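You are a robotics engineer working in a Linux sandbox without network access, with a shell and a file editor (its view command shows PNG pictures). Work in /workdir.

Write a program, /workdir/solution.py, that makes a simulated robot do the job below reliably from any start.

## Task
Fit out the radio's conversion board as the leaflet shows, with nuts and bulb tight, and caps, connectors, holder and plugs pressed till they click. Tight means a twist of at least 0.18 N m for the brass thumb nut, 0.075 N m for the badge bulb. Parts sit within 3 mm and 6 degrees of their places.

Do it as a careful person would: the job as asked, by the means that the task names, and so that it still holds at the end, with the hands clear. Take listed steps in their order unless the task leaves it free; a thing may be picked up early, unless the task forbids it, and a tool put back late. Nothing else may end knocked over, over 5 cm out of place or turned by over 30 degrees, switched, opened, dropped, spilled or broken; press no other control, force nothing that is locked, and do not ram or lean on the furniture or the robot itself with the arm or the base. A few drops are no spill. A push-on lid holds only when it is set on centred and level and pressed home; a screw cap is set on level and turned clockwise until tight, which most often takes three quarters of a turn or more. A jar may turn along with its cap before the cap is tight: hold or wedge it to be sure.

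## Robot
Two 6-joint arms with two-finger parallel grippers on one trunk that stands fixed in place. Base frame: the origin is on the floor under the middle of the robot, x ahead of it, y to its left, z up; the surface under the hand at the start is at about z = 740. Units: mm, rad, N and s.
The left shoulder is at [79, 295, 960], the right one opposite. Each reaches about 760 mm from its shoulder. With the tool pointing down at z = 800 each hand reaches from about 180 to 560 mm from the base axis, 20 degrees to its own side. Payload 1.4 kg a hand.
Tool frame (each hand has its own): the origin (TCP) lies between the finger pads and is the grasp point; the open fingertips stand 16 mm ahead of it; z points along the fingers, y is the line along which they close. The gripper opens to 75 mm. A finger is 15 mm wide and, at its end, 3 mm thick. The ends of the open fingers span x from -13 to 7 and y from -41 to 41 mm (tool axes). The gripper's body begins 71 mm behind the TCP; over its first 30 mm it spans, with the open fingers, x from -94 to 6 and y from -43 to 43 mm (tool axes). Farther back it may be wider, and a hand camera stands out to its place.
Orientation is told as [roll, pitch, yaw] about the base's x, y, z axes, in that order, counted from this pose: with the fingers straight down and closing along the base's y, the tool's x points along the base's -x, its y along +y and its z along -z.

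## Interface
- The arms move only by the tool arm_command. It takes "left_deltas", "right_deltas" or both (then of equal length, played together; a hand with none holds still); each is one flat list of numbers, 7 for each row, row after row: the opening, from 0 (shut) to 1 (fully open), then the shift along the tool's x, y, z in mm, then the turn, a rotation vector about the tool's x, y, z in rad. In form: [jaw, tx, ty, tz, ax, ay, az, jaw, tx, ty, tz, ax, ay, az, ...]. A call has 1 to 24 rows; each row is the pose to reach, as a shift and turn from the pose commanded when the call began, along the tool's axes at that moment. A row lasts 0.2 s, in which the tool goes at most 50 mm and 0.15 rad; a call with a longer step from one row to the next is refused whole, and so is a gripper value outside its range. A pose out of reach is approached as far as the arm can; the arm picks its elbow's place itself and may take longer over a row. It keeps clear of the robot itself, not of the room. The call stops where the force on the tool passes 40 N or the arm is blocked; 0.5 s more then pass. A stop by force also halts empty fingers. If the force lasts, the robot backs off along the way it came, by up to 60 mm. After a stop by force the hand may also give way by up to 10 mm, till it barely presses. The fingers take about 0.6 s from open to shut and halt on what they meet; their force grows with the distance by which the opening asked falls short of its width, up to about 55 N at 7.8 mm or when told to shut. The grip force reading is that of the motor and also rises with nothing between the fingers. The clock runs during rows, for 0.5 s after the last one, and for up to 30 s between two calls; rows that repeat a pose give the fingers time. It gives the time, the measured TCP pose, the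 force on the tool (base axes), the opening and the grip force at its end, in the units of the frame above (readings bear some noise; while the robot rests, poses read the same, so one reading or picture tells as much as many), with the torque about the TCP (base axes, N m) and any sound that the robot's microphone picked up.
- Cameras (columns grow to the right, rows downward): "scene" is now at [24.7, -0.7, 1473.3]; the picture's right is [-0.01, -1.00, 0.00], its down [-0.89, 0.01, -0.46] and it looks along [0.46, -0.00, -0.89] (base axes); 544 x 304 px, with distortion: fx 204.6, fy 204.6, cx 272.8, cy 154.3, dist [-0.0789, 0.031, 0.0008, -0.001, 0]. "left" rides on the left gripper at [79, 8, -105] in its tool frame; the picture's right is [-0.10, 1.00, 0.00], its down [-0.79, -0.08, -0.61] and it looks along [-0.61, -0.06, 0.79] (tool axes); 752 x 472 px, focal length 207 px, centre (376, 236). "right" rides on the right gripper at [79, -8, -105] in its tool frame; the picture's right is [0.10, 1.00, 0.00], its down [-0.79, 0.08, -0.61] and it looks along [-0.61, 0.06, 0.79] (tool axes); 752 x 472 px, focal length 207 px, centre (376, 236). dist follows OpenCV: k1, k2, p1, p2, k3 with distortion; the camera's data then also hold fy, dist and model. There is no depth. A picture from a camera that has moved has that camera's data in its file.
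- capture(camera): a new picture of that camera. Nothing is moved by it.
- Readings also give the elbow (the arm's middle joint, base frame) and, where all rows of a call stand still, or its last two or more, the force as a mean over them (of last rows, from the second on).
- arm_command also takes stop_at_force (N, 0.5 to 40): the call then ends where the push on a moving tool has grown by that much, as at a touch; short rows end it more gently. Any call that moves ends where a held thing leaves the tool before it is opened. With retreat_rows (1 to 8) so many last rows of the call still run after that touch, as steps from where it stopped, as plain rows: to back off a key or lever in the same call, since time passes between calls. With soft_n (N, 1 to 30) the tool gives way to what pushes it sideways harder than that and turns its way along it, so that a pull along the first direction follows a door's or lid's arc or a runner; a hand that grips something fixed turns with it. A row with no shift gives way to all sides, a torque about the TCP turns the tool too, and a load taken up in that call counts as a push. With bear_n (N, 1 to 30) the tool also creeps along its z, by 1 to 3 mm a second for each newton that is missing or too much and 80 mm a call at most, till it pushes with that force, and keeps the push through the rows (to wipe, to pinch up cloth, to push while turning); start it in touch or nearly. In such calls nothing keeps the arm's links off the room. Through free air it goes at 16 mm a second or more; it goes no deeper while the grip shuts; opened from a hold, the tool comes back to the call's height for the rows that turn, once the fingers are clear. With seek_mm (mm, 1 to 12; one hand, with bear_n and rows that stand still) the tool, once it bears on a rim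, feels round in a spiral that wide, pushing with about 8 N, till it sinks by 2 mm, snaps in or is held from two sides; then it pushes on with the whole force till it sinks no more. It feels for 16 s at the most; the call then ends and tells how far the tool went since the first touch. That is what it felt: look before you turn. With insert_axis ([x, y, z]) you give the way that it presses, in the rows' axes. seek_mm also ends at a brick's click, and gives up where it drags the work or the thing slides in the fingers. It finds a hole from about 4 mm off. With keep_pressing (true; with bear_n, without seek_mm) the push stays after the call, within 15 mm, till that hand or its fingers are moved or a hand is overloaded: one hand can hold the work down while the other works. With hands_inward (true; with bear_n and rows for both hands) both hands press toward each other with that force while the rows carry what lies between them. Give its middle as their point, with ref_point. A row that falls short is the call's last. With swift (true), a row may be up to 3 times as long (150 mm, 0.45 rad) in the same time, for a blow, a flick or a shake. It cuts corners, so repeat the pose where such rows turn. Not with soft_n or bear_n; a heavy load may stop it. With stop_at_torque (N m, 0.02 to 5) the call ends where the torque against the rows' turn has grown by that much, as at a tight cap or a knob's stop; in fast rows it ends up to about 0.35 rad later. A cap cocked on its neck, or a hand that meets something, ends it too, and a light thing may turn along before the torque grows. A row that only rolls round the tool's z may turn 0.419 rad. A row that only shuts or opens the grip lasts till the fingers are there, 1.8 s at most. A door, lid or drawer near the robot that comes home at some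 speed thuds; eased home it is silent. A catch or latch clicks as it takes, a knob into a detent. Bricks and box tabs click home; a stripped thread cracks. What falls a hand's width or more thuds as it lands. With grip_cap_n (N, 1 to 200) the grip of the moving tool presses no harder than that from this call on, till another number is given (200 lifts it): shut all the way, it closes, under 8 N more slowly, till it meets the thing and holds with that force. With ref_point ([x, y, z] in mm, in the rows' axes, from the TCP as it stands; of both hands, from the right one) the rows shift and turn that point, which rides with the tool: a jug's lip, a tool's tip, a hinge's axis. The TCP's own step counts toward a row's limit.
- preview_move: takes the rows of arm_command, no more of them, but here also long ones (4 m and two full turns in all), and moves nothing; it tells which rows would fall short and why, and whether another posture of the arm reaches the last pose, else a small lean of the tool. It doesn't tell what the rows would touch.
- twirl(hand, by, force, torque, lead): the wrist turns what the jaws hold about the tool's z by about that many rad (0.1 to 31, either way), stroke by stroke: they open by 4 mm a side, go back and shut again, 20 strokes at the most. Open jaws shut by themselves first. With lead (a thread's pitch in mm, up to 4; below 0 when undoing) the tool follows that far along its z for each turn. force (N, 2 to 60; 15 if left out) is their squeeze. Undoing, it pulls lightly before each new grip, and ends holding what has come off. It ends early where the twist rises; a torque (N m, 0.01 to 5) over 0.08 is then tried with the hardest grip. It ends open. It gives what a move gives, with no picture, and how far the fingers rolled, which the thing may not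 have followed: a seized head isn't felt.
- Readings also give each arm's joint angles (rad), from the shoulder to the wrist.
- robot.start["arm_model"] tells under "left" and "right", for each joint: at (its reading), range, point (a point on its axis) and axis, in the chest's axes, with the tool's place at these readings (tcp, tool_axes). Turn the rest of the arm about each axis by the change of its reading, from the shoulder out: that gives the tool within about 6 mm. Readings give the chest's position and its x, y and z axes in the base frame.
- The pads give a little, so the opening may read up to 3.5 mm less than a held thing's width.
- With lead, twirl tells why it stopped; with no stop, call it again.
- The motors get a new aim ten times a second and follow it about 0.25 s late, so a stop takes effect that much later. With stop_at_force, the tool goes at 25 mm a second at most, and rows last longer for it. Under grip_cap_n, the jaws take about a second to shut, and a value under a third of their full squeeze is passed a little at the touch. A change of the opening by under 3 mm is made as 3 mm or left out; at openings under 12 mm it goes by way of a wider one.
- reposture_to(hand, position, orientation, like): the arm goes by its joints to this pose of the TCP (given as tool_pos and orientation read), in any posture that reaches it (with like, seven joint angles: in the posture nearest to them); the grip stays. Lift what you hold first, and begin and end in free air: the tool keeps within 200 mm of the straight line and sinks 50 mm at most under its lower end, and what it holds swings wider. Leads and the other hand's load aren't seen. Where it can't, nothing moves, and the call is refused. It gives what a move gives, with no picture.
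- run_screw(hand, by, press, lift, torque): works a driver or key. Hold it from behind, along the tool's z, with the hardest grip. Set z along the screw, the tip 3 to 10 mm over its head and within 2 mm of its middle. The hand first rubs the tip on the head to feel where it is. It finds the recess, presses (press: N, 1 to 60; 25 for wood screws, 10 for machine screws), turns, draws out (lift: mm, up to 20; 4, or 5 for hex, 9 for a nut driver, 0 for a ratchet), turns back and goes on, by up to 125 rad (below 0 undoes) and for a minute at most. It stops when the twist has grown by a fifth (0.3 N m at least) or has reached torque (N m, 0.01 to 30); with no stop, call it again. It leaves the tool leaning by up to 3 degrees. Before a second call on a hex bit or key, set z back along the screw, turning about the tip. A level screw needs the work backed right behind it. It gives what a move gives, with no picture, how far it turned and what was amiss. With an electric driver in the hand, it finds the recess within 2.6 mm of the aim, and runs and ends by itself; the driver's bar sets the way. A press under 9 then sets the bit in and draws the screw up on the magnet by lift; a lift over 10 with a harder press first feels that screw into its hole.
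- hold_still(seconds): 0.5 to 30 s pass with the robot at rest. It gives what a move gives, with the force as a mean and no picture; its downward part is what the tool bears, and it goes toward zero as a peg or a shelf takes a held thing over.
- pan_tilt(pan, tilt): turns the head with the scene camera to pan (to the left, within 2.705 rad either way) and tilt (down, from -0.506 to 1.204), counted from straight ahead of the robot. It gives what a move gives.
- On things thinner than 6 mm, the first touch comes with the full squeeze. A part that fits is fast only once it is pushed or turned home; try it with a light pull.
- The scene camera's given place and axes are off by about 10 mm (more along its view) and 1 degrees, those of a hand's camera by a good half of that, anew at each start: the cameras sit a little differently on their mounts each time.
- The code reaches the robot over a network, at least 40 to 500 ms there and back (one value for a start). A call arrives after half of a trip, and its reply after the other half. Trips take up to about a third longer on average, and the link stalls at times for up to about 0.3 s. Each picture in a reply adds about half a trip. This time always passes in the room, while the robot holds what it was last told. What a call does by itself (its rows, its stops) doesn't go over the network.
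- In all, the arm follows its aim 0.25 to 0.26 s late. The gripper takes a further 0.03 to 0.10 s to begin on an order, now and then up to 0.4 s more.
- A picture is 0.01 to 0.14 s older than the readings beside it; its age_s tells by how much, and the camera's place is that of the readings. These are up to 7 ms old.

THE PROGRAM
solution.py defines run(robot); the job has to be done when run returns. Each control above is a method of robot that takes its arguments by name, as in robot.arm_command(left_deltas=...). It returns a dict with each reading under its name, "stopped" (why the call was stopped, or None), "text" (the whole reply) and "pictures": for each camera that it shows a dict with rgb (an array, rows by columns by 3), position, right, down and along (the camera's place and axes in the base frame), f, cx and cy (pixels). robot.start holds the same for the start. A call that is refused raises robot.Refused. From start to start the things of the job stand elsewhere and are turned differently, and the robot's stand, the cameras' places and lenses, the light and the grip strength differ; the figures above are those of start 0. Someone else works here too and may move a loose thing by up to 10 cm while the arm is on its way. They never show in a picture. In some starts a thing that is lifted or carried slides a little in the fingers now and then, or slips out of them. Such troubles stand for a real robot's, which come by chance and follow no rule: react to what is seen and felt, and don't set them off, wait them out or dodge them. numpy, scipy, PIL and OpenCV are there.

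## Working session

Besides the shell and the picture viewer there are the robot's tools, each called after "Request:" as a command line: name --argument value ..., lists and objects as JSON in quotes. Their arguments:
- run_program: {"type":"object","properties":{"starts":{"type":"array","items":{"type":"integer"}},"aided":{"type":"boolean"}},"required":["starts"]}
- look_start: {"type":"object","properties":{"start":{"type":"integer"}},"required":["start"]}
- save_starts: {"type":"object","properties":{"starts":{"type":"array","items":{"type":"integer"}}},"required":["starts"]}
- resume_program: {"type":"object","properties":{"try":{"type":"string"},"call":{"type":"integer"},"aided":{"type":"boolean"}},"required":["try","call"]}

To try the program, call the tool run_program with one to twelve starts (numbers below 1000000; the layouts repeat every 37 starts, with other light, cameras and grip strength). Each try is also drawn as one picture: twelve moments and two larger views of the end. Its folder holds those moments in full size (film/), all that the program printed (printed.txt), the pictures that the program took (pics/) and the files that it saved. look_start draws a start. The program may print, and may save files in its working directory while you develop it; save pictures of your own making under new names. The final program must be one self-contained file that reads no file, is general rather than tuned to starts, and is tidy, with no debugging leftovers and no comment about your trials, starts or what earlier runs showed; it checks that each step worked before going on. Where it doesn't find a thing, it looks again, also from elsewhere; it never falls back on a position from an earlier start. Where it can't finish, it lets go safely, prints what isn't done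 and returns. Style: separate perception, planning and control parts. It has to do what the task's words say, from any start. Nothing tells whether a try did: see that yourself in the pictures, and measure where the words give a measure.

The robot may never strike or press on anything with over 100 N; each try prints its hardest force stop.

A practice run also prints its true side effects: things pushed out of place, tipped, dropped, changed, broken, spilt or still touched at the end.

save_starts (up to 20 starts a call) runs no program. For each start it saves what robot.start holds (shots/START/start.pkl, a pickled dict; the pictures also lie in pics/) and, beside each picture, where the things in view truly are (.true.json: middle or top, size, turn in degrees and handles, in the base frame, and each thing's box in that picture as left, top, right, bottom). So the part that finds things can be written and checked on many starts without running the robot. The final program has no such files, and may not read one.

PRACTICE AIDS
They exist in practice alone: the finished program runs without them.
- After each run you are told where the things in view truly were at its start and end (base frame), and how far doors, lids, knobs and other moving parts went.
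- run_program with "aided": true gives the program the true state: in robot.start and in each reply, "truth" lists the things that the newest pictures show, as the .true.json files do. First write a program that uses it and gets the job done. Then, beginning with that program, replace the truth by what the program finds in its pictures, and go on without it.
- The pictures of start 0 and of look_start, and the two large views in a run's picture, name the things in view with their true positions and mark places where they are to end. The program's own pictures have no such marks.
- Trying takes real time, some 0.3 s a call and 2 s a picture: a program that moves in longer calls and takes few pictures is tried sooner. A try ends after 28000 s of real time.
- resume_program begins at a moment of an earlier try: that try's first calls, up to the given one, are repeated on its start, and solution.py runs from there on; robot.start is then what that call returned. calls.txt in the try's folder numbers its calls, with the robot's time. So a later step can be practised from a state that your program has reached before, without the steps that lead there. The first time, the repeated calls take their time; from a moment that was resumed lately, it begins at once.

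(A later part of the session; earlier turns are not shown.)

```bash
cd /workdir && cat src/f_planning.py src/g_control.py
```

```text
# ======================================================================================
# Planning
# ======================================================================================

class Trouble(Exception):
    """A step did not go as planned; it may be tried again."""


YAWS, TILTS = np.arange(24) * 15 * DEG, np.arange(-60, 71, 5) * DEG
PICK_PLAY, RELEASE_PLAY, STROKE_PLAY = 14.0, 7.0, 10.0  # how much wider than the part the fingers open
STROKE_STEP = 7.5 * DEG
BEST_TILT = -8 * DEG    # the camera sees little of a place when it is tilted down toward the bench


@dataclass
class Grasps:
    """All ways to hold a kind: the tool's pose in the part's frame, width and cost."""
    tool: np.ndarray
    width: np.ndarray
    cost: np.ndarray


@cache
def distance_to(kind):
    """A function that looks up how far points in a kind's frame are from it."""
    step, low = max(kind.radius / 60, 0.8), kind.low - 15
    last = np.ceil((kind.high + 15 - low) / step).astype(int)
    grid = low + step * np.moveaxis(np.indices(last + 1), 0, -1)
    field = reduce(np.minimum, (s.distance(grid) for s in kind.solids if s.bulky))

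    def distance(points):
        cells = np.moveaxis((points - low) / step, -1, 0)
        inside = np.array([c.clip(0, n) for c, n in zip(cells, last)])
        return ndimage.map_coordinates(field, inside, order=1) + step * norm(cells - inside, axis=0)

    return distance


def room_round(kind, tools, balls):
    """For each tool pose in a part's frame, how far its balls stay from the part."""
    return (distance_to(kind)(apply(tools, balls[:, :3])) - balls[:, 3]).min(-1)


@cache
def grasps_of(kind):
    found = []
    for grip in kind.grips:
        balls = gripper_balls(grip.width + RELEASE_PLAY)
        for depth in np.arange(grip.depth, 14.1, 2)[:3]:
            for yaw in (np.array([0, 180]) + 90 * (grip.axis == "x")) * DEG:
                R = tool_axes(yaw, np.arange(-180, 180, 5) * DEG)
                tools = pose(R, grip.point - depth * R[:, :, 2])
                cost = 0.04 * (depth - grip.depth) + 0.005 * abs(grip.point[0])
                found += [(tool, grip.width, cost) for tool in tools[room_round(kind, tools, balls) > 1]]
    return Grasps(*map(np.array, zip(*found)))


def spins(kind, M):
    """The poses in which a thing is the same as at M."""
    turns = kind.turns or (len(YAWS) if abs(M[2, 2]) > 0.7 else 1)
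    return M @ pose(rot("z", np.arange(turns) * 2 * np.pi / turns))


def leans_of(kind):
    """Poses, from its place, in which a part may be let go there: level or leaning on an edge."""
    angles = np.arange(-kind.lean, kind.lean + 0.01, 5 * DEG)
    edges = np.outer(-np.sign(angles.round(3)), (0, kind.high[1] - 3, 0))
    R = rot("x", angles)
    return pose(R, edges * (1 - 0.25 * abs(angles))[:, None] - (R @ edges[..., None])[..., 0])


def aligned(kind, M, like):
    """Of the poses in which a thing is the same as at M, the one next to `like`."""
    R = M[:3, :3].T @ like[:3, :3]
    spin = np.arctan2(R[1, 0] - R[0, 1], R[0, 0] + R[1, 1])
    if kind.turns:
        spin = np.round(spin * kind.turns / (2 * np.pi)) * 2 * np.pi / kind.turns
    return M @ pose(rot("z", spin))


def tilt_of(R):
    return np.arctan2(-R[..., 2, 0], -R[..., 2, 2])


def lowest(tools, balls):
    return (tools[..., 2, :3] @ balls[:, :3].T - balls[:, 3]).min(-1) + tools[..., 2, 3]


def line(A, B, step=12.0):
    """Poses on the straight way from A to B, without A."""
    move = untwist(B @ inv(A), A[:3, 3])
    n = int(max(norm(move[:3]), 200 * norm(move[3:])) / step) + 1
    return np.array([twist(move * (i + 1) / n, A[:3, 3]) @ A for i in range(n)])


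@dataclass
class Leg:
    """One pick and place; `start` and `end` are poses of the part, `grasp` the tool's in it."""
    arm: Arm
    grasp: np.ndarray
    width: float
    start: np.ndarray
    end: np.ndarray
    lean: np.ndarray = None     # if the end is the part's place: its pose there when it is let go
    askew: bool = False         # the fingers don't close along a grip, so `width` is a bound


class RimSearch:
    """Where an opening lies from where it was seen, given the spots at which it was missed."""
    SPOTS = np.mgrid[-6:6.1:0.5, -6:6.1:0.5].reshape(2, -1).T

    def __init__(self, capture, doubt):
        self.capture, self.aim = capture, np.zeros(2)
        self.odds = (1 + (self.SPOTS @ inv(1.5 * doubt + 0.8 * np.eye(2)) * self.SPOTS).sum(1) / 6) ** -4

    def _catches(self, at):
        return np.exp(-(norm(self.SPOTS - at, axis=-1) / self.capture) ** 3)

    def missed(self, at):
        self.odds *= 1 - 0.85 * self._catches(at)
        self.aim = self.SPOTS[(self._catches(self.SPOTS[:, None]) @ self.odds).argmax()]


class Planner:
    """Finds grasps, regrasps, viewpoints and paths in a scene."""
    FAR = 20.0      # clearances are not told apart beyond this

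    def __init__(self, scene):
        self.scene, self.arms = scene, list(scene.arms.values())
        self.dice, self.doubt = np.random.default_rng(0), 0.0

    def blur(self, shape):
        """Noise for costs, so that a way which has failed is not taken again and again."""
        return self.doubt * self.dice.random(shape)

    # ---- what the arms can do

    def clearance(self, tools, balls, but=()):
        """For each tool pose, how far the balls that it carries stay from all things."""
        x, y, z = centres = (tools[:, :3, :3] @ balls[:, :3].T + tools[:, :3, 3:]).swapaxes(0, 1).astype("f4")
        room = np.minimum((np.maximum(x - TRUNK_FRONT, z - TRUNK_TOP) - balls[:, 3]).min(1), self.FAR)
        top = np.where(x > self.scene.leaflet.pose[0, 3] - 80, LEAFLET.high[2], 105)
        which, ball = np.nonzero(z - balls[:, 3] < TABLE + top + self.FAR)
        points, radii = centres[:, which, ball], balls[ball, 3].astype("f4")
        for thing in self.scene.things:
            if thing not in but and not thing.held:
                corners = apply(thing.pose, thing.kind.corners)
                close = np.arange(len(radii))
                for k in (1, 0, 2):
                    beyond = abs(points[k, close] - (corners[:, k].min() + corners[:, k].max()) / 2)
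                    close = close[beyond - radii[close] < np.ptp(corners[:, k]) / 2 + self.FAR]
                local = apply(inv(thing.pose), points[:, close].T)
                np.minimum.at(room, which[close], distance_to(thing.kind)(local) - radii[close])
        return room

    def costs(self, tools, gap, lift=0.0, but=(), margin=1.5, floor=TABLE + 1.0, spare=0.03):
        """How awkward each tool pose is for either arm; infinite where it cannot be taken."""
        balls = gripper_balls(gap)
        room = np.array([np.minimum(arm.reach(tools)[1], arm.reach(shifted(tools, lift * UP))[1])
                         for arm in self.arms])
        usable = (room.max(0) > spare) & (lowest(tools, balls) > floor)
        free = np.zeros(len(tools))
        free[usable] = self.clearance(tools[usable], balls, but)
        cost = 0.4 * np.exp(-np.maximum(room, -0.1) / 0.1) + 0.6 * np.exp(-np.maximum(free - margin, 0) / 2.5)
        return np.where((room > spare) & usable & (free > margin), cost, np.inf)

    def can_take(self, arm, tool, width, thing):
        """Whether the arm reaches a pose with the thing, and its fingers have room there."""
        return arm.reach(tool)[1] > -0.05 and self.clearance(tool[None], gripper_balls(width), [thing])[0] > -3

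    # ---- getting a part from where it lies to its place

    def _holds(self, thing, poses, extra, play, lift, tilt_cost):
        """For each arm and grasp the least cost over some poses of the part, and which has it."""
        grasps = grasps_of(thing.kind)
        tools = poses[:, None] @ grasps.tool
        cost = np.full((2,) + tools.shape[:2], np.inf)
        level = (abs(tools[..., 2, 1]) < 0.3) & (abs(tilt_of(tools)) < TILTS[-1])
        for width in set(grasps.width):
            some = level & (grasps.width == width)
            cost[:, some] = np.maximum(*[self.costs(tools[some], width + p, lift, [thing]) for p in (0, play)])
        cost += tilt_cost * ((tilt_of(tools) - BEST_TILT) / (45 * DEG)) ** 2 + np.reshape(extra, (-1, 1))
        return cost.min(1), cost.argmin(1)

    def _free_spots(self, thing, axes):
        """Spots on the bare mat, and by spot, axes and yaw the cost of laying the thing there."""
        scene, kind = self.scene, thing.kind
        bare = scene.mat | scene.footprint(thing, 10)
        for other in scene.things:
            if other is not thing:
                bare &= ~scene.footprint(other, 3)
        bare &= abs(scene.CELLS[..., 1] - scene.board.pose[1, 3]) < 440
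        if kind is PLUG:
            bare &= norm(scene.CELLS - scene.cord_end[:2], axis=-1) < 210
        room = ndimage.distance_transform_edt(np.pad(bare, 1))[1:-1, 1:-1] * scene.CELL
        near = np.min([norm(scene.CELLS - shoulder(arm.side)[:2], axis=-1) for arm in self.arms], axis=0) < 660
        spots, left = [], room * near
        while left.max() > min((kind.high - kind.low)[:2]) / 2 + 14:
            spots.append(scene.CELLS[np.unravel_index(left.argmax(), left.shape)])
            left[norm(scene.CELLS - spots[-1], axis=-1) < 45] = 0
        spots = np.reshape(spots, (-1, 2))
        outlines = apply(kind.resting(rot("z", YAWS) @ axes[:, None], (0, 0)), kind.hull)[..., :2]
        cells = (spots[:, None, None, None] + outlines - scene.CELLS[0, 0]) / scene.CELL
        gaps = ndimage.map_coordinates(room, np.moveaxis(cells, -1, 0), order=1).min(-1)
        return spots, np.where(gaps > 9, np.exp(-gaps / 8), np.inf)

    @staticmethod
    def _layings(kind):
        """Axes in which a part may be let go on the mat, with the rest that it then takes."""
        rests = [R for R in kind.rests if R is kind.rests[0] or R is UPRIGHT]
        layings = [(R, k, 0.0) for k, R in enumerate(rests)]
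        for lean in np.arange(5 * DEG, kind.self_righting + 0.01, 5 * DEG) * (len(rests) - 1):
            layings += [(rot(grip.axis, way * lean), 1, 0.5 * (lean / kind.self_righting) ** 2)
                        for grip in kind.grips for way in (1, -1) if lean]
        return len(rests), *map(np.array, zip(*layings))

    def _stopovers(self, thing, axes):
        """Spots, and the cost of holding the part there by arm, spot, laying, yaw and grasp."""
        kind, grasps = thing.kind, grasps_of(thing.kind)
        spots, crowding = self._free_spots(thing, axes)
        tools = kind.resting(axes, (0, 0))[:, None] @ grasps.tool
        gap = grasps.width.max() + PICK_PLAY
        usable = ((abs(tools[..., 2, 1]) < 0.01) & (abs(tilt_of(tools)) < 61 * DEG)
                  & (lowest(tools, gripper_balls(gap)) > TABLE + 1))
        height = np.median(tools[usable][:, 2, 3])
        grid = pose(tool_axes(YAWS[:, None], TILTS), np.c_[spots, np.full(len(spots), height)][:, None, None])
        table = self.costs(grid.reshape(-1, 4, 4), gap, 30, [thing], min(3 + kind.radius / 4, 10), TABLE - 6, 0.08)
        table = table.reshape((2,) + grid.shape[:3]).astype("f4") + 0.1 * TILTS.astype("f4") ** 2
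        yaw = np.round(np.arctan2(-tools[..., 0, 1], tools[..., 1, 1]) / YAWS[1]).astype(int)
        tilt = abs(tilt_of(tools)[..., None] - TILTS).argmin(-1)
        cost = table[:, :, (yaw[:, None] + np.arange(len(YAWS))[:, None]) % len(YAWS), tilt[:, None]]
        return spots, cost + (np.where(usable, 0, np.inf)[:, None] + crowding[..., None]).astype("f4")

    def next_leg(self, thing, goal):
        """The first leg of the cheapest way to the goal, over regrasps on the mat if need be."""
        kind, grasps = thing.kind, grasps_of(thing.kind)
        starts, goals, leans = spins(kind, squared(thing)), spins(kind, goal), leans_of(kind)
        goals, leans = np.repeat(goals, len(leans), 0), np.tile(leans, (len(goals), 1, 1))
        pick, start = self._holds(thing, starts, 0, PICK_PLAY, 30, 0.1)
        put, end = self._holds(thing, goals @ leans, 3 * abs(leans[:, 2, 1]), RELEASE_PLAY,
                               kind.entry + 12, kind.tilt_cost)
        if np.isinf(put.min()):
            raise Trouble(f"the place of the {kind.name} is out of reach")
        own = 1 + grasps.cost + self.blur(pick.shape)
        onward = put
        if np.isfinite(pick.min()) and (pick + own + put).min() > put.min() + 2.2:
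            rests, axes, settles, risk = self._layings(kind)
            spots, stop = self._stopovers(thing, axes)
            for _ in range(3):
                value = (stop[:, :, :rests] + (own + onward).astype("f4")[:, None, None, None]).min((0, 4))
                if not kind.turns:
                    upright = axes[:rests, 2, 2] > 0.9
                    value[:, upright] = value[:, upright].min(-1, keepdims=True)
                via = stop + (value[:, settles] + risk[:, None]).astype("f4")[..., None]
                onward = np.minimum(put, via.min((1, 2, 3), initial=np.inf))
        total = pick + own + onward
        a, g = np.unravel_index(total.argmin(), total.shape)
        if np.isinf(total[a, g]):
            return self.haul(thing)
        leg = Leg(self.arms[a], grasps.tool[g], grasps.width[g], starts[start[a, g]], goals[end[a, g]])
        if put[a, g] <= onward[a, g]:
            leg.lean = leans[end[a, g]]
        else:
            spot, laying, yaw = np.unravel_index(via[a, ..., g].argmin(), via.shape[1:4])
            leg.end = kind.resting(rot("z", YAWS[yaw]) @ axes[laying], spots[spot])
        return leg

    def _pinch(self, thing, start):
        """An arm, tool pose and opening with which a part can be pinched at any angle at all."""
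        kind, tilts = thing.kind, np.r_[-40:40:10, 40:58:2] * DEG
        R = tool_axes(np.arange(0, 360, 5)[:, None] * DEG, tilts).reshape(-1, 3, 3)
        ideal = np.array([pose(R, apply(start, grip.point) - grip.depth * R[:, :, 2]) for grip in kind.grips])
        shallow, short = -(13 - kind.grips[0].depth) * R[:, :, 2], -min(kind.radius / 4, 12) * R[:, :, 2] * (1, 1, 0)
        tools = np.array([shifted(ideal, by) for by in (0, shallow, shallow + short)])
        tools = shifted(tools, np.clip(TABLE + 1.2 - lowest(tools, gripper_balls(0)), 0, 4)[..., None] * UP)
        some = np.max([arm.reach(tools)[1] for arm in self.arms], axis=0) > -0.03
        tools, aside = tools[some], norm(tools - ideal, axis=(-1, -2))[some]
        gaps = np.linspace(min(grip.width for grip in kind.grips) + PICK_PLAY, FULL_GAP, 5)
        cost = np.full((len(gaps), 2, len(tools)), np.inf)
        for row, gap in zip(cost, gaps):
            room = room_round(kind, inv(start) @ tools, gripper_balls(gap))
            row[:, room > 1] = (self.costs(tools[room > 1], gap, 25, [thing], -2, spare=-0.03)
                                + 2 * np.exp(-room[room > 1] / 3) + gap / 100)
        cost += 0.3 * tilt_of(tools) ** 2 + 0.03 * aside + self.blur(cost.shape)
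        if np.isinf(cost.min(initial=np.inf)):
            raise Trouble(f"the {kind.name} is out of reach")
        g, a, k = np.unravel_index(cost.argmin(), cost.shape)
        return a, tools[k], gaps[g]

    def haul(self, thing):
        """A leg that only brings a part to where the arm is at ease."""
        kind, start = thing.kind, squared(thing)
        a, tool, gap = self._pinch(thing, start)
        spots, crowding = self._free_spots(thing, start[None, :3, :3])
        ends = kind.resting(rot("z", YAWS) @ start[:3, :3], spots[:, None]).reshape(-1, 4, 4)
        grasp, arm = inv(start) @ tool, self.arms[a]
        cost = self.costs(ends @ grasp, gap, 30, [thing], 3)[a] + 2 * crowding.ravel()
        cost += np.maximum(norm(ends[:, :2, 3] - shoulder(arm.side)[:2], axis=1) - 430, 0) / 150
        cost += norm(ends[:, :3, 3] - start[:3, 3], axis=1) / 1000 + self.blur(cost.shape)
        if np.isinf(cost.min(initial=np.inf)):
            raise Trouble(f"there is no room for the {kind.name}")
        return Leg(arm, grasp, gap - PICK_PLAY, start, ends[cost.argmin()], askew=True)

    # ---- working on a part that is in its place

    def stroke(self, thing, seat):
        """An arm, the tool's poses in the seat's frame for one clockwise stroke, and the width."""
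        grasps = grasps_of(thing.kind)
        tilts = tilt_of(grasps.tool)
        some = np.flatnonzero((abs(tilts) < 61 * DEG) & (grasps.tool[:, 1, 1] > 0.9))
        tools = pose(rot("z", -np.arange(0, 2 * np.pi - 0.01, STROKE_STEP)))[:, None] @ grasps.tool[some]
        width = grasps.width[0]
        cost = np.maximum(*[self.costs(seat @ tools.reshape(-1, 4, 4), width + play, 12, [thing])
                            for play in (0, STROKE_PLAY)]).reshape((2,) + tools.shape[:2])
        own = grasps.cost[some] + 0.5 * tilts[some] ** 2 + self.blur((2, 1, len(some)))
        best = np.inf, None
        for steps in (18, 15, 12, 9, 7, 5, 3, 2):
            total = sum(np.roll(cost, -k, 1) for k in range(steps + 1)) / (steps + 1) + own + 8 / steps
            a, first, g = np.unravel_index(total.argmin(), total.shape)
            if total[a, first, g] < best[0]:
                best = total[a, first, g], (self.arms[a], np.roll(tools[:, g], -first, 0)[:steps + 1], width)
        if best[1] is None:
            raise Trouble(f"no way to turn the {thing.kind.name}")
        return best[1]

    def poke(self, thing, seat):
        """An arm, the tool's pose in the seat's frame with its shut fingers on top of the part,
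        and the point of the tool that touches."""
        R = tool_axes(YAWS[:, None], TILTS).reshape(-1, 3, 3)
        tips = np.array([(FINGER_FRONT, 0, FINGER[0, 0]), (FINGER[0, 1], 0, FINGER[0, 0])])
        points = np.exp(-(R[:, 2] @ tips.T)) @ tips / np.exp(-(R[:, 2] @ tips.T)).sum(1, keepdims=True)
        tools = pose(R, thing.kind.high[2] * UP - (R @ points[..., None])[..., 0])
        cost = self.costs(seat @ tools, 0, 30, [thing]) + tilt_of(R) ** 2 + self.blur((2, len(R)))
        a, k = np.unravel_index(cost.argmin(), cost.shape)
        if np.isinf(cost[a, k]):
            raise Trouble(f"no way to press on the {thing.kind.name}")
        return self.arms[a], tools[k], points[k]

    # ---- looking and travelling

    def viewpoint(self, point, distance, arm=None, sight=-UP):
        """An arm and a tool pose from which its camera sees the point along about `sight`."""
        rays = unit(np.array([(x, 0, 1) for x in (-0.3, -0.1, 0.12)]))
        R = tool_axes(YAWS[:, None], np.arange(-20, 51, 10) * DEG).reshape(-1, 1, 3, 3)
        reaches = np.array([1, 1.15, 1.35, 1.7, 2.2])[:, None, None]
        looks = (R @ rays[..., None])[..., 0] + 0 * reaches[..., None]
        tools = pose(R, point - looks * distance * reaches[..., None] - R @ CAMERA_AT).reshape(-1, 4, 4)
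        cost = self.costs(tools, FULL_GAP, margin=12, floor=TABLE + 25)
        cost += (1.5 * np.log(reaches) + 1.5 * (1 - looks @ sight) + 0.15 * (rays[:, 0] + 0.3)).ravel()
        cost += self.blur(cost.shape)
        for row, other in zip(cost, self.arms):
            row += 0.06 * norm(other.reach(tools)[0] - other.q, axis=1) + (np.inf if arm not in (None, other) else 0)
        sights = apply(tools, CAMERA_AT) - point
        bodies = [t.body for t in self.scene.things if norm(t.middle - point) > 5]
        cost += 2.0 * (cast(point + 6 * UP, unit(sights), bodies)[0] < norm(sights, axis=1))
        a, k = np.unravel_index(cost.argmin(), cost.shape)
        if np.isinf(cost[a, k]):
            raise Trouble("there is no viewpoint")
        return self.arms[a], tools[k]

    @staticmethod
    def raised(arm, M, balls, level):
        """M lifted till all balls are over the level, and drawn into reach if need be."""
        return arm.within_reach(shifted(M, max(level - lowest(M, balls), 0) * UP))

    def path(self, arm, target, balls):
        """Readings that lead the tool up, across over everything, and down to the target."""
        here = arm.pose
        for level in TABLE + np.array([45, 75, 110, 150, 200, 260]):
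            tops = [self.raised(arm, M, balls, level) for M in (here, target)]
            if arm.reach(np.array(tops))[1].min() < 0:
                continue
            q0, q1 = (arm.joints_for(top) for top in tops)
            across = np.linspace(q0, q1, int(abs(q1 - q0).max() / 0.03) + 2)[1:]
            tools = np.array([arm.pose_at(q) for q in across])
            ends = self.clearance(np.array([here, target]), balls).min()
            if (lowest(tools, balls).min() > TABLE + 40
                    and self.clearance(tools, balls).min() > (14 if level < TABLE + 150 else min(ends, 8) - 1)):
                up, down = line(here, tops[0]), line(tops[1], target)
                return [*map(arm.joints_for, up), *across, *map(arm.joints_for, down)]
        raise Trouble("no free path")


def squared(thing):
    """The pose of a thing with its small errors of lean taken out."""
    M = settled(thing.kind, thing.pose)
    return shifted(M, thing.middle - apply(M, thing.kind.middle))


# ======================================================================================
# Control: one hand
# ======================================================================================

class Hand:
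    """Drives one arm so that its true tool, not its command, goes where it is sent."""
    STIFFNESS = np.array([370, 370, 370, 16, 16, 16]) * 1e3     # of the joints, N mm / rad
    ROW_SHIFT, ROW_TURN, ROWS = 42.0, 0.125, 22

    def __init__(self, robot, scene, arm):
        self.robot, self.scene, self.arm = robot, scene, arm
        self.aim, self.jaw, self.parked = self.told, 1.0, False
        self.held, self.leg = None, None
        self.force, self.moment, self.clicks = np.zeros(3), np.zeros(3), 0

    @property
    def told(self):
        return chain(self.arm.side, self.arm.q)[0]

    @property
    def balls(self):
        own = gripper_balls(max(self.arm.gap, self.jaw * FULL_GAP))
        if self.held is None:
            return own
        points = apply(self.held.local, self.held.kind.hull)
        return np.vstack([own, np.c_[points, np.zeros(len(points))]])

    @property
    def parking(self):
        return pose(tool_axes(0.7 * self.arm.side, 0), (270, 480 * self.arm.side, 1000))

    @property
    def bears(self):
        """Whether the tool rests on something."""
        return self.force[2] > 7

    def grips(self, width, askew=False):
        return self.jaw == 0 and (5 if askew else width - 4.5) < self.arm.gap < width + (13 if askew else 1.5)

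    def _listen(self, reply):
        self.clicks += bool(re.search(r"heard:.*(snap|click)", reply["text"]))
        return reply

    def look(self):
        name = self.arm.name
        return self.scene.view_from(self.arm, self._listen(self.robot.capture(camera=name))["pictures"][name])

    def _send(self, aims, **options):
        """One call, a row for each aim. Tells whether a torque that was waited for ended it."""
        arm, rows = self.arm, []
        for aim in aims:
            rows += [self.jaw, *untwist(inv(self.aim) @ aim)]
        try:
            reply = self._listen(self.robot.arm_command(**{arm.name + "_deltas": list(map(float, rows))}, **options))
        except self.robot.Refused as refusal:
            raise Trouble(f"move refused: {refusal}")
        arm.moved_to(arm.told_pose(reply))
        arm.gap, self.parked = reply[arm.name + "_finger_gap"], False
        self.force = np.array(reply.get(arm.name + "_mean force", reply[arm.name + "_force"]))
        self.moment = np.array(reply[arm.name + "_moment"])
        self.aim = self.told if reply["stopped"] else aims[-1]
        if reply["stopped"] and "torque grew" not in reply["stopped"]:
            raise Trouble(f"move stopped: {reply['stopped']}")
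        return bool(reply["stopped"])

    def follow(self, readings, pace=1.0, trust=0.6, **options):
        """Runs through joint readings, easing in and out. The share `trust` of what the
        tool then falls short is made up for in all later moves."""
        readings = np.array([solve_joints(self.arm.side, self.aim)[0], *readings])
        tools = np.array([chain(self.arm.side, q)[0] for q in readings])
        steps = np.array([untwist(D) for D in inv(tools[:-1]) @ tools[1:]])
        rows = np.maximum(norm(steps[:, :3], axis=1) / self.ROW_SHIFT, norm(steps[:, 3:], axis=1) / self.ROW_TURN)
        along = np.r_[0, np.cumsum(np.maximum(rows, abs(np.diff(readings, axis=0)).max(1) / 0.2) + 1e-6)] / pace
        speeds = np.ones(int(along[-1] + 2.3) if along[-1] > 0.3 else 1)
        speeds[[0, -1]] = 0.5, 0.2
        at = np.cumsum(speeds) / speeds.sum() * along[-1]
        route = np.array([np.interp(at, along, joint) for joint in readings.T]).T
        for part in np.array_split(route, (len(route) - 1) // self.ROWS + 1):
            if self._send([chain(self.arm.side, q)[0] for q in part], **options):
                return True
        self.aim = self.aim @ twist(trust * (not self.bears) * untwist(inv(self.aim) @ self.told))
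        return False

    def _pushing(self, q, push, point=(0, 0, 0)):
        """The aim with which the soft joints, held at q, push down at a point of the tool frame."""
        tool, points, axes = chain(self.arm.side, q)
        return q + push * (np.cross(apply(tool, point) - points, -UP) * axes).sum(1) / self.STIFFNESS

    def trace(self, tools, pace, trust=0.0, push=0.0, **options):
        return self.follow([self._pushing(self.arm.joints_for(M), push) for M in tools], pace, trust, **options)

    def glide(self, target, pace=0.5, trust=0.6):
        """Takes the tool straight to the target."""
        self.trace(line(self.arm.pose, target), pace, trust)

    def rise(self, height, pace=0.4):
        """Lifts the tool, as straight as the arm's reach allows."""
        self.glide(self.arm.within_reach(shifted(self.arm.pose, height * UP)), pace)

    def withdraw(self):
        """Draws the open fingers back from a part, and up."""
        M = self.arm.pose
        self.glide(self.arm.within_reach(shifted(M, 16 * UP - 16 * M[:3, 2])), 0.4)

    def settle(self, target, point=(0, 0, 0), tolerance=1.1):
        """Comes down on the target, and hops till a point of the tool frame is within the
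        tolerance. Always arriving from above keeps the joints' friction the same.
        Where it rests on something, it aims a little higher."""
        for _ in range(4):
            if self.bears:
                target = shifted(target, 1.5 * UP)
            elif norm((apply(target, point) - apply(self.arm.pose, point)) * (1, 1, 0.7)) < tolerance:
                break
            self.trace([shifted(target, 5 * UP), target], 0.12, 0.6)

    def press(self, point, home, limit=28.0):
        """Pushes down at a point of the tool frame, harder and harder, till a click is heard;
        then it rests at the pose `home`."""
        q, clicks = solve_joints(self.arm.side, self.aim)[0], self.clicks
        for push in np.arange(6, 2.2 * limit, 5):
            self._send([chain(self.arm.side, self._pushing(q, f, point))[0] for f in (push - 2.5, push, push, push)])
            if self.clicks > clicks or self.force[2] > limit:
                break
        self.follow([self.arm.joints_for(home) if self.clicks > clicks else q], 0.4, 0)
        return self.clicks > clicks

    def open(self, gap):
        self.jaw = min(gap / FULL_GAP, 1.0)
        self._send([self.aim], grip_cap_n=200)

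    def close(self, force):
        self.jaw = 0.0
        self._send([self.aim] * 2, grip_cap_n=force)
```

```bash
cd /workdir && cat src/h_skills.py
```

```text
# ======================================================================================
# Control: handling parts
# ======================================================================================

class Fitter:
    """Looks, picks, lays, sets in, presses and screws with either hand."""
    PECKS = 8

    def __init__(self, robot):
        self.robot, self.scene = robot, Scene(robot.start)
        self.planner = Planner(self.scene)
        self.hands = {arm: Hand(robot, self.scene, arm) for arm in self.scene.arms.values()}
        self.finger_views = dict.fromkeys(self.hands, 0)

    # ---- travelling and looking

    def park(self, hand):
        if not hand.parked:
            hand.jaw = 1.0
            hand.follow(self.planner.path(hand.arm, hand.parking, hand.balls))
            hand.parked = True

    def travel(self, hand, target):
        for other in self.hands.values():
            if other is not hand:
                self.park(other)
        hand.follow(self.planner.path(hand.arm, target, hand.balls))

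    def come_over(self, hand, target):
        """Goes to target(), a pose on the board, after a look from above the board's fittings."""
        for _ in range(3):
            meant = target()
            self.travel(hand, self.planner.raised(hand.arm, meant, hand.balls, TABLE + STUD_TOP + 10))
            view = hand.look()
            seen = self.scene.track_board(view)
            if hand.held:
                self.scene.track_held(view, hand.held)
            if seen is False:
                raise Trouble("the board is not where it was")
            if norm(target()[:3, 3] - meant[:3, 3]) < 8:
                return hand.glide(target(), 0.4)
        raise Trouble("the board does not keep still")

    def observe(self, point, distance, arm=None, sight=-UP):
        arm, tool = self.planner.viewpoint(point, distance, arm, sight)
        hand = self.hands[arm]
        hand.jaw = 1.0
        self.travel(hand, tool)
        view = hand.look()
        if self.finger_views[arm] < 4:
            self.finger_views[arm] += bool(self.scene.track_fingers(view))
        return view

    def views_of(self, thing):
        """Pictures of a thing: first from where a hand is, then from two sides."""
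        hand = min(self.hands.values(), key=lambda h: norm(h.arm.pose[:3, 3] - thing.middle))
        yield hand.look()
        for side in (1, -1):
            yield self.observe(thing.middle, 110 + 1.5 * thing.kind.radius, sight=unit(np.array([0.3, 0.5 * side, -1])))

    def find_board(self):
        for hand in self.hands.values():
            if self.scene.board.known:
                self.park(hand)
            else:
                hand.follow([hand.arm.reach(hand.parking)[0]])
                hand.parked = True
        for pan, tilt in ((0, 1.0), (0.15, 0.85), (-0.15, 1.15)):
            self.robot.pan_tilt(pan=pan, tilt=tilt)
            if self.scene.overview(self.robot.capture(camera="scene")["pictures"]["scene"]):
                return
        raise Trouble("the board is not to be seen")

    def regain_board(self):
        """Looks for the board from above after it was missed, in the end with the head camera."""
        for side in (1, -1):
            sight = unit(np.array([0.35, 0.5 * side, -1]))
            if self.scene.track_board(self.observe(self.scene.board.middle, 290, sight=sight)):
                return
        self.find_board()

    def _outlooks(self, arm):
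        return self.scene.board.pose[:3, 3] + np.array(
            [(-130, 100, 0), (-90, 280, 0), (80, 280, 0), (-60, 400, 0)]) * (1, arm.side, 1)

    def explore(self):
        """Looks over the board and the whole mat with both hands."""
        scene = self.scene
        for arm in self.hands:
            for attempt in range(5):
                sight = unit(np.array([0.35, 0.5 * arm.side * (-1) ** attempt, -1]))
                if scene.track_board(self.observe(scene.board.middle, 270, arm, sight)) and attempt:
                    break
            for point in self._outlooks(arm):
                scene.survey(self.observe(point, 270, arm))

    def search(self, kind, near):
        """Looks from `near` outward till a loose thing of the kind is found."""
        around = near * (1, 1, 0) + TABLE * UP + np.array([(0, 0, 0), (-70, 0, 0), (40, 70, 0), (40, -70, 0)])
        farther = np.vstack([*map(self._outlooks, self.hands), self.scene.board.pose[:3, 3]])
        for point in [*around, *sorted(farther, key=lambda p: norm(p - near))]:
            with suppress(Trouble):
                self.scene.survey(self.observe(point, 180 if norm(point - near) < 100 else 250))
            if self.scene.loose(kind):
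                return
        raise Trouble(f"no {kind.name} is to be found")

    def inspect(self, thing):
        """Takes a close look from above, to be sure which way round a small part lies."""
        for distance in (100, 85):
            if thing.known and thing.grain > 0.62:
                self.scene.survey(self.observe(thing.middle, distance), 1.0)
        if not thing.known:
            raise Trouble(f"the {thing.kind.name} is not where it was")

    # ---- taking and leaving

    def pick(self, thing, leg):
        scene, hand, kind = self.scene, self.hands[leg.arm], thing.kind

        def grasp():
            return aligned(kind, squared(thing), leg.start) @ leg.grasp

        hand.jaw = min((leg.width + PICK_PLAY) / FULL_GAP, 1.0)
        self.travel(hand, shifted(grasp(), 30 * UP))
        view = hand.look()
        scene.track_around(view, thing)
        if not (scene.track(view, thing, 0.5, 0.6, 12) or scene.track(view, thing, 3)):
            thing.known = False
            scene.survey(view)
            raise Trouble(f"the {kind.name} is not where it was")
        if not self.planner.can_take(hand.arm, grasp(), leg.width + PICK_PLAY, thing):
            raise Trouble(f"the {kind.name} cannot be taken as planned")
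        hand.glide(shifted(grasp(), 16 * UP))
        hand.glide(shifted(grasp(), 0.5 * UP), 0.25)
        view = hand.look()
        scene.track_around(view, thing)
        scene.track(view, thing, 0.2)
        hand.settle(grasp(), tolerance=1.4)
        if hand.bears:
            raise Trouble(f"the fingers do not get down round the {kind.name}")
        hand.close(kind.squeeze)
        leg.start = aligned(kind, squared(thing), leg.start)
        scene.mat |= scene.footprint(thing, 10)
        thing.hand_to(hand.arm)
        hand.held, hand.leg = thing, leg
        self._centre_in_fingers(hand)
        hand.rise(25)
        if not hand.grips(leg.width, leg.askew):
            raise Trouble(f"the {kind.name} is not held right")
        if leg.askew:
            thing.loosen([3, 3, 1, 3 * DEG, 3 * DEG, 15 * DEG])
        scene.track_held(hand.look(), thing)
        return hand

    @staticmethod
    def _centre_in_fingers(hand):
        thing, tool = hand.held, hand.arm.pose
        thing.loosen([0.4, 3, 0.4, 5 * DEG, 1 * DEG, 5 * DEG], tool[:3, :3])
        thing.constrain(tool @ inv(hand.leg.grasp), [99, 0.1, 99, 0.4 * DEG, 99, 0.4 * DEG], tool[:3, :3], hand.arm)

    @staticmethod
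    def let_go(hand, host=None):
        hand.held.hand_to(host)
        hand.held = None
        hand.open(hand.arm.gap + RELEASE_PLAY + 1.5)
        hand.withdraw()

    def lay(self, hand, where):
        """Sets the held part down at a pose on the mat, and sees how it comes to rest."""
        scene, thing = self.scene, hand.held

        def tool(height):
            level = where @ hand.leg.grasp
            part = level @ thing.local
            M = shifted(level, apply(where, thing.kind.middle) - apply(part, thing.kind.middle))
            under = min(apply(M @ thing.local, thing.kind.corners)[:, 2].min(), lowest(M, gripper_balls(hand.arm.gap)))
            return shifted(M, (height + scene.floor_under(M[:3, 3]) - under) * UP)

        self.travel(hand, tool(20))
        view = hand.look()
        scene.track_board(view)
        scene.track_held(view, thing)
        hand.glide(tool(4), 0.25)
        hand.glide(tool(0.3), 0.1)
        self.let_go(hand)
        thing.put(settled(thing.kind, thing.pose, scene.floor_under(thing.middle)),
                  [3, 3, 0.2, 0.6 * DEG, 0.6 * DEG, 6 * DEG])
        view = hand.look()
        if not scene.track(view, thing):
            thing.known = False
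            scene.survey(view)

    def recover(self):
        """Gets both hands empty and clear, whatever went wrong."""
        for hand in self.hands.values():
            if hand.held and hand.arm.gap > 4:
                with suppress(Trouble):
                    hand.rise(hand.held.kind.entry + 8, 0.2)
                    self.lay(hand, hand.leg.start)
            if hand.held:
                hand.held.forget()
                hand.held = None
            if not hand.parked:
                with suppress(Trouble):
                    hand.open(max(hand.arm.gap + RELEASE_PLAY, 20))
                    hand.glide(self.planner.raised(hand.arm, hand.arm.pose, hand.balls, TABLE + 50), 0.3)
        if self.scene.board_missed:
            with suppress(Trouble):
                self.regain_board()

    # ---- fitting

    def set_in(self, hand, place):
        """Lowers the held part into its place and lets go; tells whether it clicked. Where it
        lands on the rim, it is lifted and tried again where the opening most likely is."""
        thing, kind = hand.held, place.kind

        def goal():
            return aligned(kind, place.pose, hand.leg.end) @ hand.leg.lean

        def tool(height, aside=(0, 0)):
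            return shifted(goal(), (*aside, height)) @ inv(thing.local)

        def offset():
            return thing.pose[:3, 3] - goal()[:3, 3]

        self.come_over(hand, lambda: tool(kind.entry + 12))
        self._sight(hand, place)
        search = RimSearch(kind.capture, thing.doubt(place.host, thing.pose[:3, 3])[:2, :2])
        for _ in range(self.PECKS):
            if not self.planner.can_take(hand.arm, tool(kind.stop), hand.leg.width, thing):
                raise Trouble(f"the {kind.name} cannot be set in as it is held")
            hand.glide(tool(kind.entry + 3, search.aim), 0.15)
            self._sight(hand, place)
            hand.settle(tool(kind.entry + 3, search.aim), thing.local[:3, 3])
            clicks, tried = hand.clicks, offset()[:2]
            free_way = kind.entry - kind.stop
            hand.glide(tool(kind.entry - min(free_way + 2.5, 8), search.aim), 0.12, 0)
            if free_way < 3 or offset()[2] < kind.entry - min(5, 0.4 * kind.entry):
                if free_way > 7:
                    hand.glide(tool(kind.stop - 1.5, search.aim), 0.15, 0)
                if kind.clicks and hand.clicks == clicks:
                    hand.press(thing.local[:3, 3], tool(-1, search.aim))
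                if hand.clicks == clicks:
                    self._sight(hand, place)
                inside = min(kind.entry - 2, 5) if kind.clicks else kind.stop + 0.3 * free_way + 1
                if hand.clicks > clicks or offset()[2] < inside:
                    place.part = thing
                    self.let_go(hand, place.host)
                    return hand.clicks > clicks
            search.missed(tried)
            hand.glide(tool(kind.entry + 7, search.aim), 0.2, 0)
        raise Trouble(f"the {kind.name} does not go in")

    def _sight(self, hand, place):
        """Sees where the held part and its place are."""
        scene, view = self.scene, hand.look()
        seen = scene.track_board(view)
        for thing in scene.things:
            if thing.parent is scene.board and (thing.kind is AMP or thing is place.host):
                seen = scene.track(view, thing, 0.15, 0.45, 16) or scene.track(view, thing, 1) or seen
        if seen is False:
            raise Trouble("the board is not where it was")
        if not hand.grips(hand.leg.width):
            raise Trouble(f"the {place.kind.name} has slipped")
        scene.track_held(view, hand.held)

    def press_home(self, place, force):
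        """Presses a part that stands in its place with the shut fingertips; True on a click."""
        thing = place.part
        arm, poke, point = self.planner.poke(thing, place.pose)
        hand = self.hands[arm]

        def tool(height):
            return shifted(place.pose @ poke, (thing.pose[2, 3] - place.pose[2, 3] + height) * UP)

        self.travel(hand, tool(30))
        hand.close(20)
        self.come_over(hand, lambda: tool(12))
        self.scene.track(hand.look(), thing)
        hand.settle(tool(4), point)
        clicks = hand.clicks
        hand.glide(tool(-2), 0.1, 0)
        clicked = hand.clicks > clicks or hand.press(point, shifted(place.pose @ poke, -UP), force)
        hand.rise(25)
        return clicked

    def screw(self, place, turns):
        """Turns a part clockwise, stroke by stroke; True if it is tight within so many turns."""
        scene, thing, thread = self.scene, place.part, place.kind.thread
        arm, stroke, width = self.planner.stroke(thing, place.pose)
        hand, sweep = self.hands[arm], (len(stroke) - 1) * STROKE_STEP / (2 * np.pi)

        def tools(height=0.0):
            return shifted(place.pose @ stroke, (place.height + height) * UP)

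        hand.jaw = (width + STROKE_PLAY) / FULL_GAP
        self.come_over(hand, lambda: tools(20)[0])
        goal, firmness, frictions = place.turns + turns, 0, []
        for n in count():
            if n % 4 == 0:
                scene.track_board(hand.look())
                hand.glide(tools(3 if n else 8)[0], 0.2)
                hand.settle(tools()[0], tolerance=1.4)
            hand.close(thread.squeeze)
            if not hand.grips(width):
                raise Trouble(f"the {thing.kind.name} is not between the fingers")
            push = thread.push * (place.height < thread.pitch)
            stopped = hand.trace(tools(-0.7)[1:], 0.4 if firmness else 1.0, push=push, stop_at_torque=thread.limit)
            reached = int(norm(tools()[:, :3, :3] - arm.pose[:3, :3], axis=(1, 2)).argmin())
            place.turns += sweep * reached / (len(stroke) - 1)
            hard = stopped and reached <= 2 or n > 0 and hand.moment[2] - np.mean(frictions) > thread.tight
            firmness = firmness + 1 + hard if stopped or hard else 0
            if push:
                hand.trace(tools()[reached:reached + 1], 0.5)
            hand.open(width + STROKE_PLAY)
            if firmness >= 3 or place.turns >= goal and not firmness:
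                hand.rise(25)
                return firmness >= 3
            hand.trace(tools()[reached::-1], 1.1)
            frictions.append(np.clip(-hand.moment[2], 0, 0.1))
```

```bash
cd /workdir && cat src/i_job.py; cat dev/harness.py; cat build.sh; cat dev/lg.sh dev/ms.sh; cat dev/ed.py
```

```text
# ======================================================================================
# The job
# ======================================================================================

@dataclass(eq=False)
class Place:
    """Where the leaflet wants a part: on the board, or on the part in another place."""
    kind: Kind
    on: object
    at: tuple
    part: Thing = None
    turns: float = 0.0      # how far the part has been screwed in
    fast: bool = False      # clicked home or screwed tight

    @property
    def host(self):
        return self.on.part if isinstance(self.on, Place) else self.on

    @property
    def pose(self):
        return self.host.pose @ pose(p=self.at)

    @property
    def height(self):
        """How far over its seat the part should stand by now."""
        thread = self.kind.thread
        return max(self.kind.stop - self.turns * thread.pitch, 0) if thread else 0.0

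    @property
    def done(self):
        return self.part is not None and (self.fast or not (self.kind.clicks or self.kind.thread))


def leaflet_steps(board):
    amp, holder = Place(AMP, board, (*AMP_AT, BOARD_TOP + 14)), Place(HOLDER, board, (*SEAT_AT, 16))
    posts = [AMP_AT + xy for xy in AMP_HOLES]
    return [*[Place(SPACER, board, (*xy, BOARD_TOP)) for xy in posts], amp,
            *[Place(CAP, board, (*xy, BOARD_TOP + 14 + PCB)) for xy in posts],
            *[Place(TERMINAL, amp, (*xy, PCB)) for xy in SOCKETS_AT],
            Place(SUPPLY, board, (*TRAY_AT, BOARD_TOP)), Place(BAR, board, (*TRAY_AT, BOARD_TOP + 32)),
            *[Place(NUT, board, (*xy, BOARD_TOP + 44)) for xy in STUDS_AT],
            Place(PLUG, amp, (*JACK_AT, 4)),
            *[Place(LEVER, board, (*xy, BOARD_TOP)) for xy in CLIPS_AT],
            holder, Place(BULB, holder, (0, 0, 27))]


class Job:
    """Works through the leaflet."""
    TRIES = 8

    def __init__(self, robot):
        self.fitter = Fitter(robot)
        self.scene, self.planner = self.fitter.scene, self.fitter.planner
        self.places = leaflet_steps(self.scene.board)

    def attempt(self, action, *args):
        """Does a step; after trouble, gets the hands clear and tries it another way."""
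        for n in range(self.TRIES):
            self.planner.doubt = 0.15 * n
            try:
                return action(*args)
            except Trouble:
                self.fitter.recover()
                if n == self.TRIES - 1:
                    raise

    def choose(self, place):
        """A loose part for the place; it is looked for if none is known."""
        kind, scene = place.kind, self.scene
        if not scene.loose(kind):
            lost = [t.middle for t in scene.parts if t.kind is kind and not t.known]
            self.fitter.search(kind, scene.cord_end if kind is PLUG else [*lost, place.pose[:3, 3]][0])
        return min(scene.loose(kind),
                   key=lambda t: norm(t.middle - place.pose[:3, 3]) / 1000 + 2 * self.planner.blur(()))

    def plan(self, find_leg, thing, *goal):
        """A leg for the thing; if there seems to be none, its surroundings get a closer look."""
        try:
            return find_leg(thing, *goal)
        except Trouble:
            self.scene.survey(self.fitter.observe(thing.middle, 100 + thing.kind.radius))
            raise

    def gather(self):
        """Fetches forward the far parts behind the board, before its fittings bar the way."""
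        board = self.scene.board.pose[:3, 3]
        for thing in [t for t in self.scene.parts if t.loose and t.kind not in (SPACER, AMP, SUPPLY, STAND)]:
            far = min(norm((thing.middle - shoulder(side))[:2]) for side in (1, -1)) > 560
            if thing.loose and far and thing.middle[0] > board[0] + 60 and abs(thing.middle[1] - board[1]) < 170:
                leg = self.plan(self.planner.haul, thing)
                self.fitter.lay(self.fitter.pick(thing, leg), leg.end)

    def fetch(self, place):
        """Gives a hand that holds a part as the place needs it."""
        thing = self.choose(place)
        for _ in range(6):
            if thing.kind in (CAP, TERMINAL):
                self.fitter.inspect(thing)
            leg = self.plan(self.planner.next_leg, thing, place.pose)
            hand = self.fitter.pick(thing, leg)
            if leg.lean is not None:
                return hand
            self.fitter.lay(hand, leg.end)
            if not thing.loose:
                thing = self.choose(place)
        raise Trouble(f"the {place.kind.name} cannot be turned the right way")

    def confirm(self, place):
        """Checks by sight that the part stands in its place."""
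        thing, kind, scene = place.part, place.kind, self.scene
        for view in self.fitter.views_of(thing):
            scene.track_board(view)
            seat = shifted(aligned(kind, place.pose, thing.pose), place.height * UP)
            thing.put(seat, [1, 1, 2, DEG, DEG, DEG], place.host)
            seen = scene.track(view, thing, share=0.4)
            if seen and abs(thing.middle - apply(seat, kind.middle)).max() < 2.8 or place.fast:
                return
        place.part, place.turns = None, 0.0
        thing.forget()
        raise Trouble(f"the {kind.name} is not in its place")

    def fit(self, place):
        if place.part is None:
            place.fast = self.fitter.set_in(self.fetch(place), place)
        self.confirm(place)
        if place.kind.clicks and not place.fast:
            place.fast = any(self.fitter.press_home(place, force) for force in (28, 36))
        if place.kind.clicks and not place.fast:
            self.confirm(place)
            place.fast = place.part.pose[2, 3] < place.pose[2, 3] + 0.9
            if not place.fast:
                place.part.hand_to(None)
                place.part = None
                raise Trouble(f"the {place.kind.name} does not click")

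    def run_down(self, place):
        """Screws a nut down to just over the bar, which would tip if it were clamped at one end."""
        self.fitter.screw(place, (place.height - 1.3) / place.kind.thread.pitch)

    def tighten(self, place):
        place.fast = self.fitter.screw(place, place.height / place.kind.thread.pitch + 3)
        if not place.fast:
            raise Trouble(f"the {place.kind.name} does not get tight")

    def steps(self):
        nuts = [p for p in self.places if p.kind is NUT]
        for place in self.places:
            yield self.fit, place
            if place is nuts[0]:
                yield self.run_down, place
            elif place.kind.thread:
                yield self.tighten, place
            if place is nuts[1]:
                yield from ((self.tighten, nut) for nut in nuts)

    def run(self):
        try:
            self.attempt(self.fitter.find_board)
            self.attempt(self.fitter.explore)
            with suppress(Trouble):
                self.attempt(self.gather)
            for action, place in self.steps():
                self.attempt(action, place)
        except Trouble as trouble:
            print(f"Stopped: {trouble}.")
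        for hand in self.fitter.hands.values():
            with suppress(Trouble):
                self.fitter.park(hand)
        left = [place.kind.name for place in self.places if not place.done]
        print(f"Not done: {', '.join(left)}." if left else "The board is fitted out.")


def run(robot):
    Job(robot).run()
"""dev wrapper: logging, checkpoints"""
import sys,os,time,pickle,inspect
sys.path.insert(0,'/workdir/dev')
import prog,pk
from prog import *
np.set_printoptions(precision=2,suppress=True,linewidth=200)
LOG=open('log.txt','w',buffering=1)
def log(*a): print(*a,file=LOG)
class Rob:
    IS_ROBOT=1
    def __init__(s,robot,n=0): s.r=robot; s.n=n; s.start=robot.start; s.Refused=robot.Refused; s.last=robot.start; s.recs=[]
    def __getattr__(s,name):
        def f(**kw):
            who=[fr.function for fr in inspect.stack(0)[1:11] if fr.function not in('_send','w','run','f','follow','trace','attempt','_listen','act')]
            try: r=getattr(s.r,name)(**kw)
            except s.Refused as e: s.n+=1; log(s.n,name,'REFUSED',e); raise
            s.n+=1; s.last=r; h='left' if 'left_deltas' in kw or kw.get('hand')=='left' else 'right'
            if name in('arm_command','twirl'):
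                extra=[l for l in r['text'].split('\n') if not l.startswith(('left_','right_','chest','head','clock','left joints','right joints'))]
                log(s.n,f"{r['clock']:.0f}s",h[0],'<'.join(who[:3]),len(kw.get(h+'_deltas',[]))//7,np.array(r[h+'_tool_pos']),'F',np.array(r.get(h+'_mean force',r[h+'_force'])),'M',np.array(r[h+'_moment']),'gap',r[h+'_finger_gap'],r[h+'_grip_force'],*extra)
            else: log(s.n,name,kw,'<'.join(who[1:4]))
            if 'truth' in r: s.truth=r['truth']
            return r
        return f
def wrap(cls,name,after):
    g=getattr(cls,name)
    def w(*a,**k):
        r=g(*a,**k); after(r,*a,**k); return r
    setattr(cls,name,w)
D=np.array([1,1,1,1/DEG,1/DEG,1/DEG])
_ms=Scene.measure
def measure(sc,v,t,*a,**k):
    f,ad=_ms(sc,v,t,*a,**k); fs=[fr.function for fr in inspect.stack(0)[1:4]]
    if not f or 'survey' in fs[:2] or '_settle' in fs or fs[1]=='track_around': return f,ad
    log('      fit',t.kind.name,f.count,f'{f.share:.2f} {f.surprise:.0f}',(f.move*D).round(1))
    def adopt():
        if fs[0]=='track_held' and a: log('      SLID'); STAT.append('~')
        return ad()
    return f,adopt
Scene.measure=measure
def _look(v,h):
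    v.n=h.robot.n; h.robot.view=v
    os.makedirs('st',exist_ok=True)
    pickle.dump(dict(cam=v.camera,arm=h.arm.name,tool=h.arm.pose,gap=h.arm.gap,things=[(t.kind.name,t.pose,isinstance(t.parent,Arm)) for t in h.scene.things],f=v.f,c=v.centre),open(f'st/{v.n}.pkl','wb'))
    cv2.imwrite(f'st/{v.n}.jpg',(np.exp(v.log)-20).clip(0,255).astype('u1')[...,::-1],[cv2.IMWRITE_JPEG_QUALITY,97,cv2.IMWRITE_JPEG_SAMPLING_FACTOR,cv2.IMWRITE_JPEG_SAMPLING_FACTOR_444])
wrap(Hand,'look',_look)
def desc(T): return f'yaw {np.arctan2(-T[0,1],T[1,1])/DEG:.0f} tilt {tilt_of(T)/DEG:.0f}'
wrap(Job,'plan',lambda l,j,f,t,*a,**k: (log('  LEG',t.kind.name,t.middle.round(),l.arm.name,desc(l.start@l.grasp),'->',desc(l.end@l.grasp),'final lean %.2f'%l.lean[2,1] if l.lean is not None else l.end[:3,3].round(),'width',l.width,'askew'*l.askew),l.askew and STAT.append('H')))
def ck(job,rob): pk.save(job,f'ck{rob.n}.pkl'); log('CHECKPOINT',rob.n)
def resume(robot,path):
    rob=Rob(robot,int(path.split('ck')[-1].split('.')[0])); return pk.load('/workdir/runs/'+path,rob),rob


CUR=[None]
def where(place,th): return untwist(inv(aligned(th.kind,place.pose,th.pose))@th.pose)*D
def _wh(r,h,*a,**k):
    p=CUR[0]
    if p is not None and h.held is not None and h.held.kind is p.kind and norm(h.held.pose[:3,3]-p.pose[:3,3])<45: log('      at',where(p,h.held).round(1))
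wrap(Hand,'_send',_wh)
wrap(Fitter,'_sight',lambda r,f,h,p: log('      seen',where(p,h.held).round(1),'slid',(untwist(h.held.local@h.leg.grasp,h.held.local[:3,3])*D)[[0,2,4]].round(1),'sd',np.sqrt(np.linalg.eigvalsh(h.held.doubt(p.host,h.held.pose[:3,3])[:2,:2])).round(1)))
wrap(RimSearch,'missed',lambda r,s,at: (log('   MISSED',at,'next',s.aim),STAT.append('m')))
wrap(Job,'confirm',lambda r,j,p: log('   RESTS',where(p,p.part)))
wrap(Planner,'stroke',lambda r,*a: log('  STROKE',r[0].name,len(r[1]),desc(a[2]@r[1][0])))
wrap(Fitter,'screw',lambda r,f,p,n: (log('   SCREWED',r,round(p.turns,2)),STAT.append(f'{p.turns:.2f}')))
wrap(Fitter,'press_home',lambda r,f,p,*a: (log('   POKED',r),STAT.append(f'poke{r:d}')))
wrap(Fitter,'lay',lambda *a: STAT.append('l'))
wrap(Fitter,'search',lambda *a: STAT.append('s'))
STAT=[]; SUM=open('sum.txt','w',buffering=1)
_att=Job.attempt
def attempt(job,action,*args):
    rob=job.fitter.robot; p=args[0] if args else None; CUR[0]=p; name=action.__name__+(f' {job.places.index(p)} {p.kind.name}' if p else ''); n0=rob.n; STAT.clear()
    log('STEP',name)
    def act(*a):
        try: return action(*a)
        except Trouble as t: log('   TROUBLE',t); STAT.append(f'[{rob.n}: {str(t)[:70]}]'); raise
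    try: return _att(job,act,*args)
    finally:
        print(name,n0,*STAT,file=SUM); ck(job,rob)
Job.attempt=attempt
def start(): return int(os.getcwd().split('start')[-1])
def do(job,which,first=True):
    try:
        if first: job.attempt(job.fitter.find_board); job.attempt(job.fitter.explore); print('missing',[k.name for k in job.scene.missing()],file=SUM)
        if first=='g':
            with suppress(Trouble): job.attempt(job.gather)
        dep={4:[0,1,2,3],5:[4],6:[4],7:[4],8:[4],9:[4],10:[4],12:[11],13:[12],14:[12],15:[4,11],19:[18]}; bad=set()
        for action,p in job.steps():
            i=job.places.index(p)
            if i in bad or bad&set(dep.get(i,[])): bad.add(i); continue
            if i in which and not (p.done and not p.kind.thread):
                try: job.attempt(action,p)
                except Trouble as t: print('FAILED',i,t); print('FAILED',i,file=SUM); bad.add(i)
    except Trouble as t: print('stopped',t)
    for h in job.fitter.hands.values(): job.fitter.park(h)
    print('cpu',round(time.process_time()),'calls',job.fitter.robot.n,'left',[i for i,p in enumerate(job.places) if not p.done],file=SUM)
#!/bin/bash
cd /workdir && cat src/?_*.py > dev/prog.py
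#!/bin/bash
# lg.sh RUN from to : compact log between two call numbers
awk -v a=$2 -v b=$3 '/^[0-9]+ /{n=$1} n>=a&&n<=b' /workdir/runs/$1*/log.txt | grep -v "^[0-9]* capture" | sed -E 's/array\(//; s/ +/ /g; s/<fit\b//; s/<set_in//; s/, +/ /g; s/ M \[[^]]*\]/ /;s/\[ /[/g' | cut -c1-${4:-150}
#!/bin/bash
# ms.sh RUN from to : legs, sightings, contacts
awk -v a=$2 -v b=$3 '/^[0-9]+ /{n=$1; if($0!~/capture/) last=$0} n>=a&&n<=b { if(/LEG|TROUBLE|SLID|RESTS|POKED|STEP/) print n,$0; if(/seen/) seen=n" "$0; if(/   at /) at=$0; if(/MISSED|let_go/&&/MISSED|open</){ l=(/MISSED/)?last:prev; sub(/.*\] F/,"F",l); sub(/stops so.*/,"",l); print (/MISSED/?"MISS":"IN"),seen,"|",at,l } } /^[0-9]+ /{if($0!~/capture|open</) prev=$0}' /workdir/runs/$1*/log.txt | sed -E 's/ +/ /g; s/\[ /[/g; s/ sd \[[^]]*\]//' | cut -c1-210
def sub(f,*pairs):
    f='/workdir/'+f; s=open(f).read()
    for a,b in pairs:
        assert s.count(a)>=1,(f,a); s=s.replace(a,b)
    open(f,'w').write(s)
```

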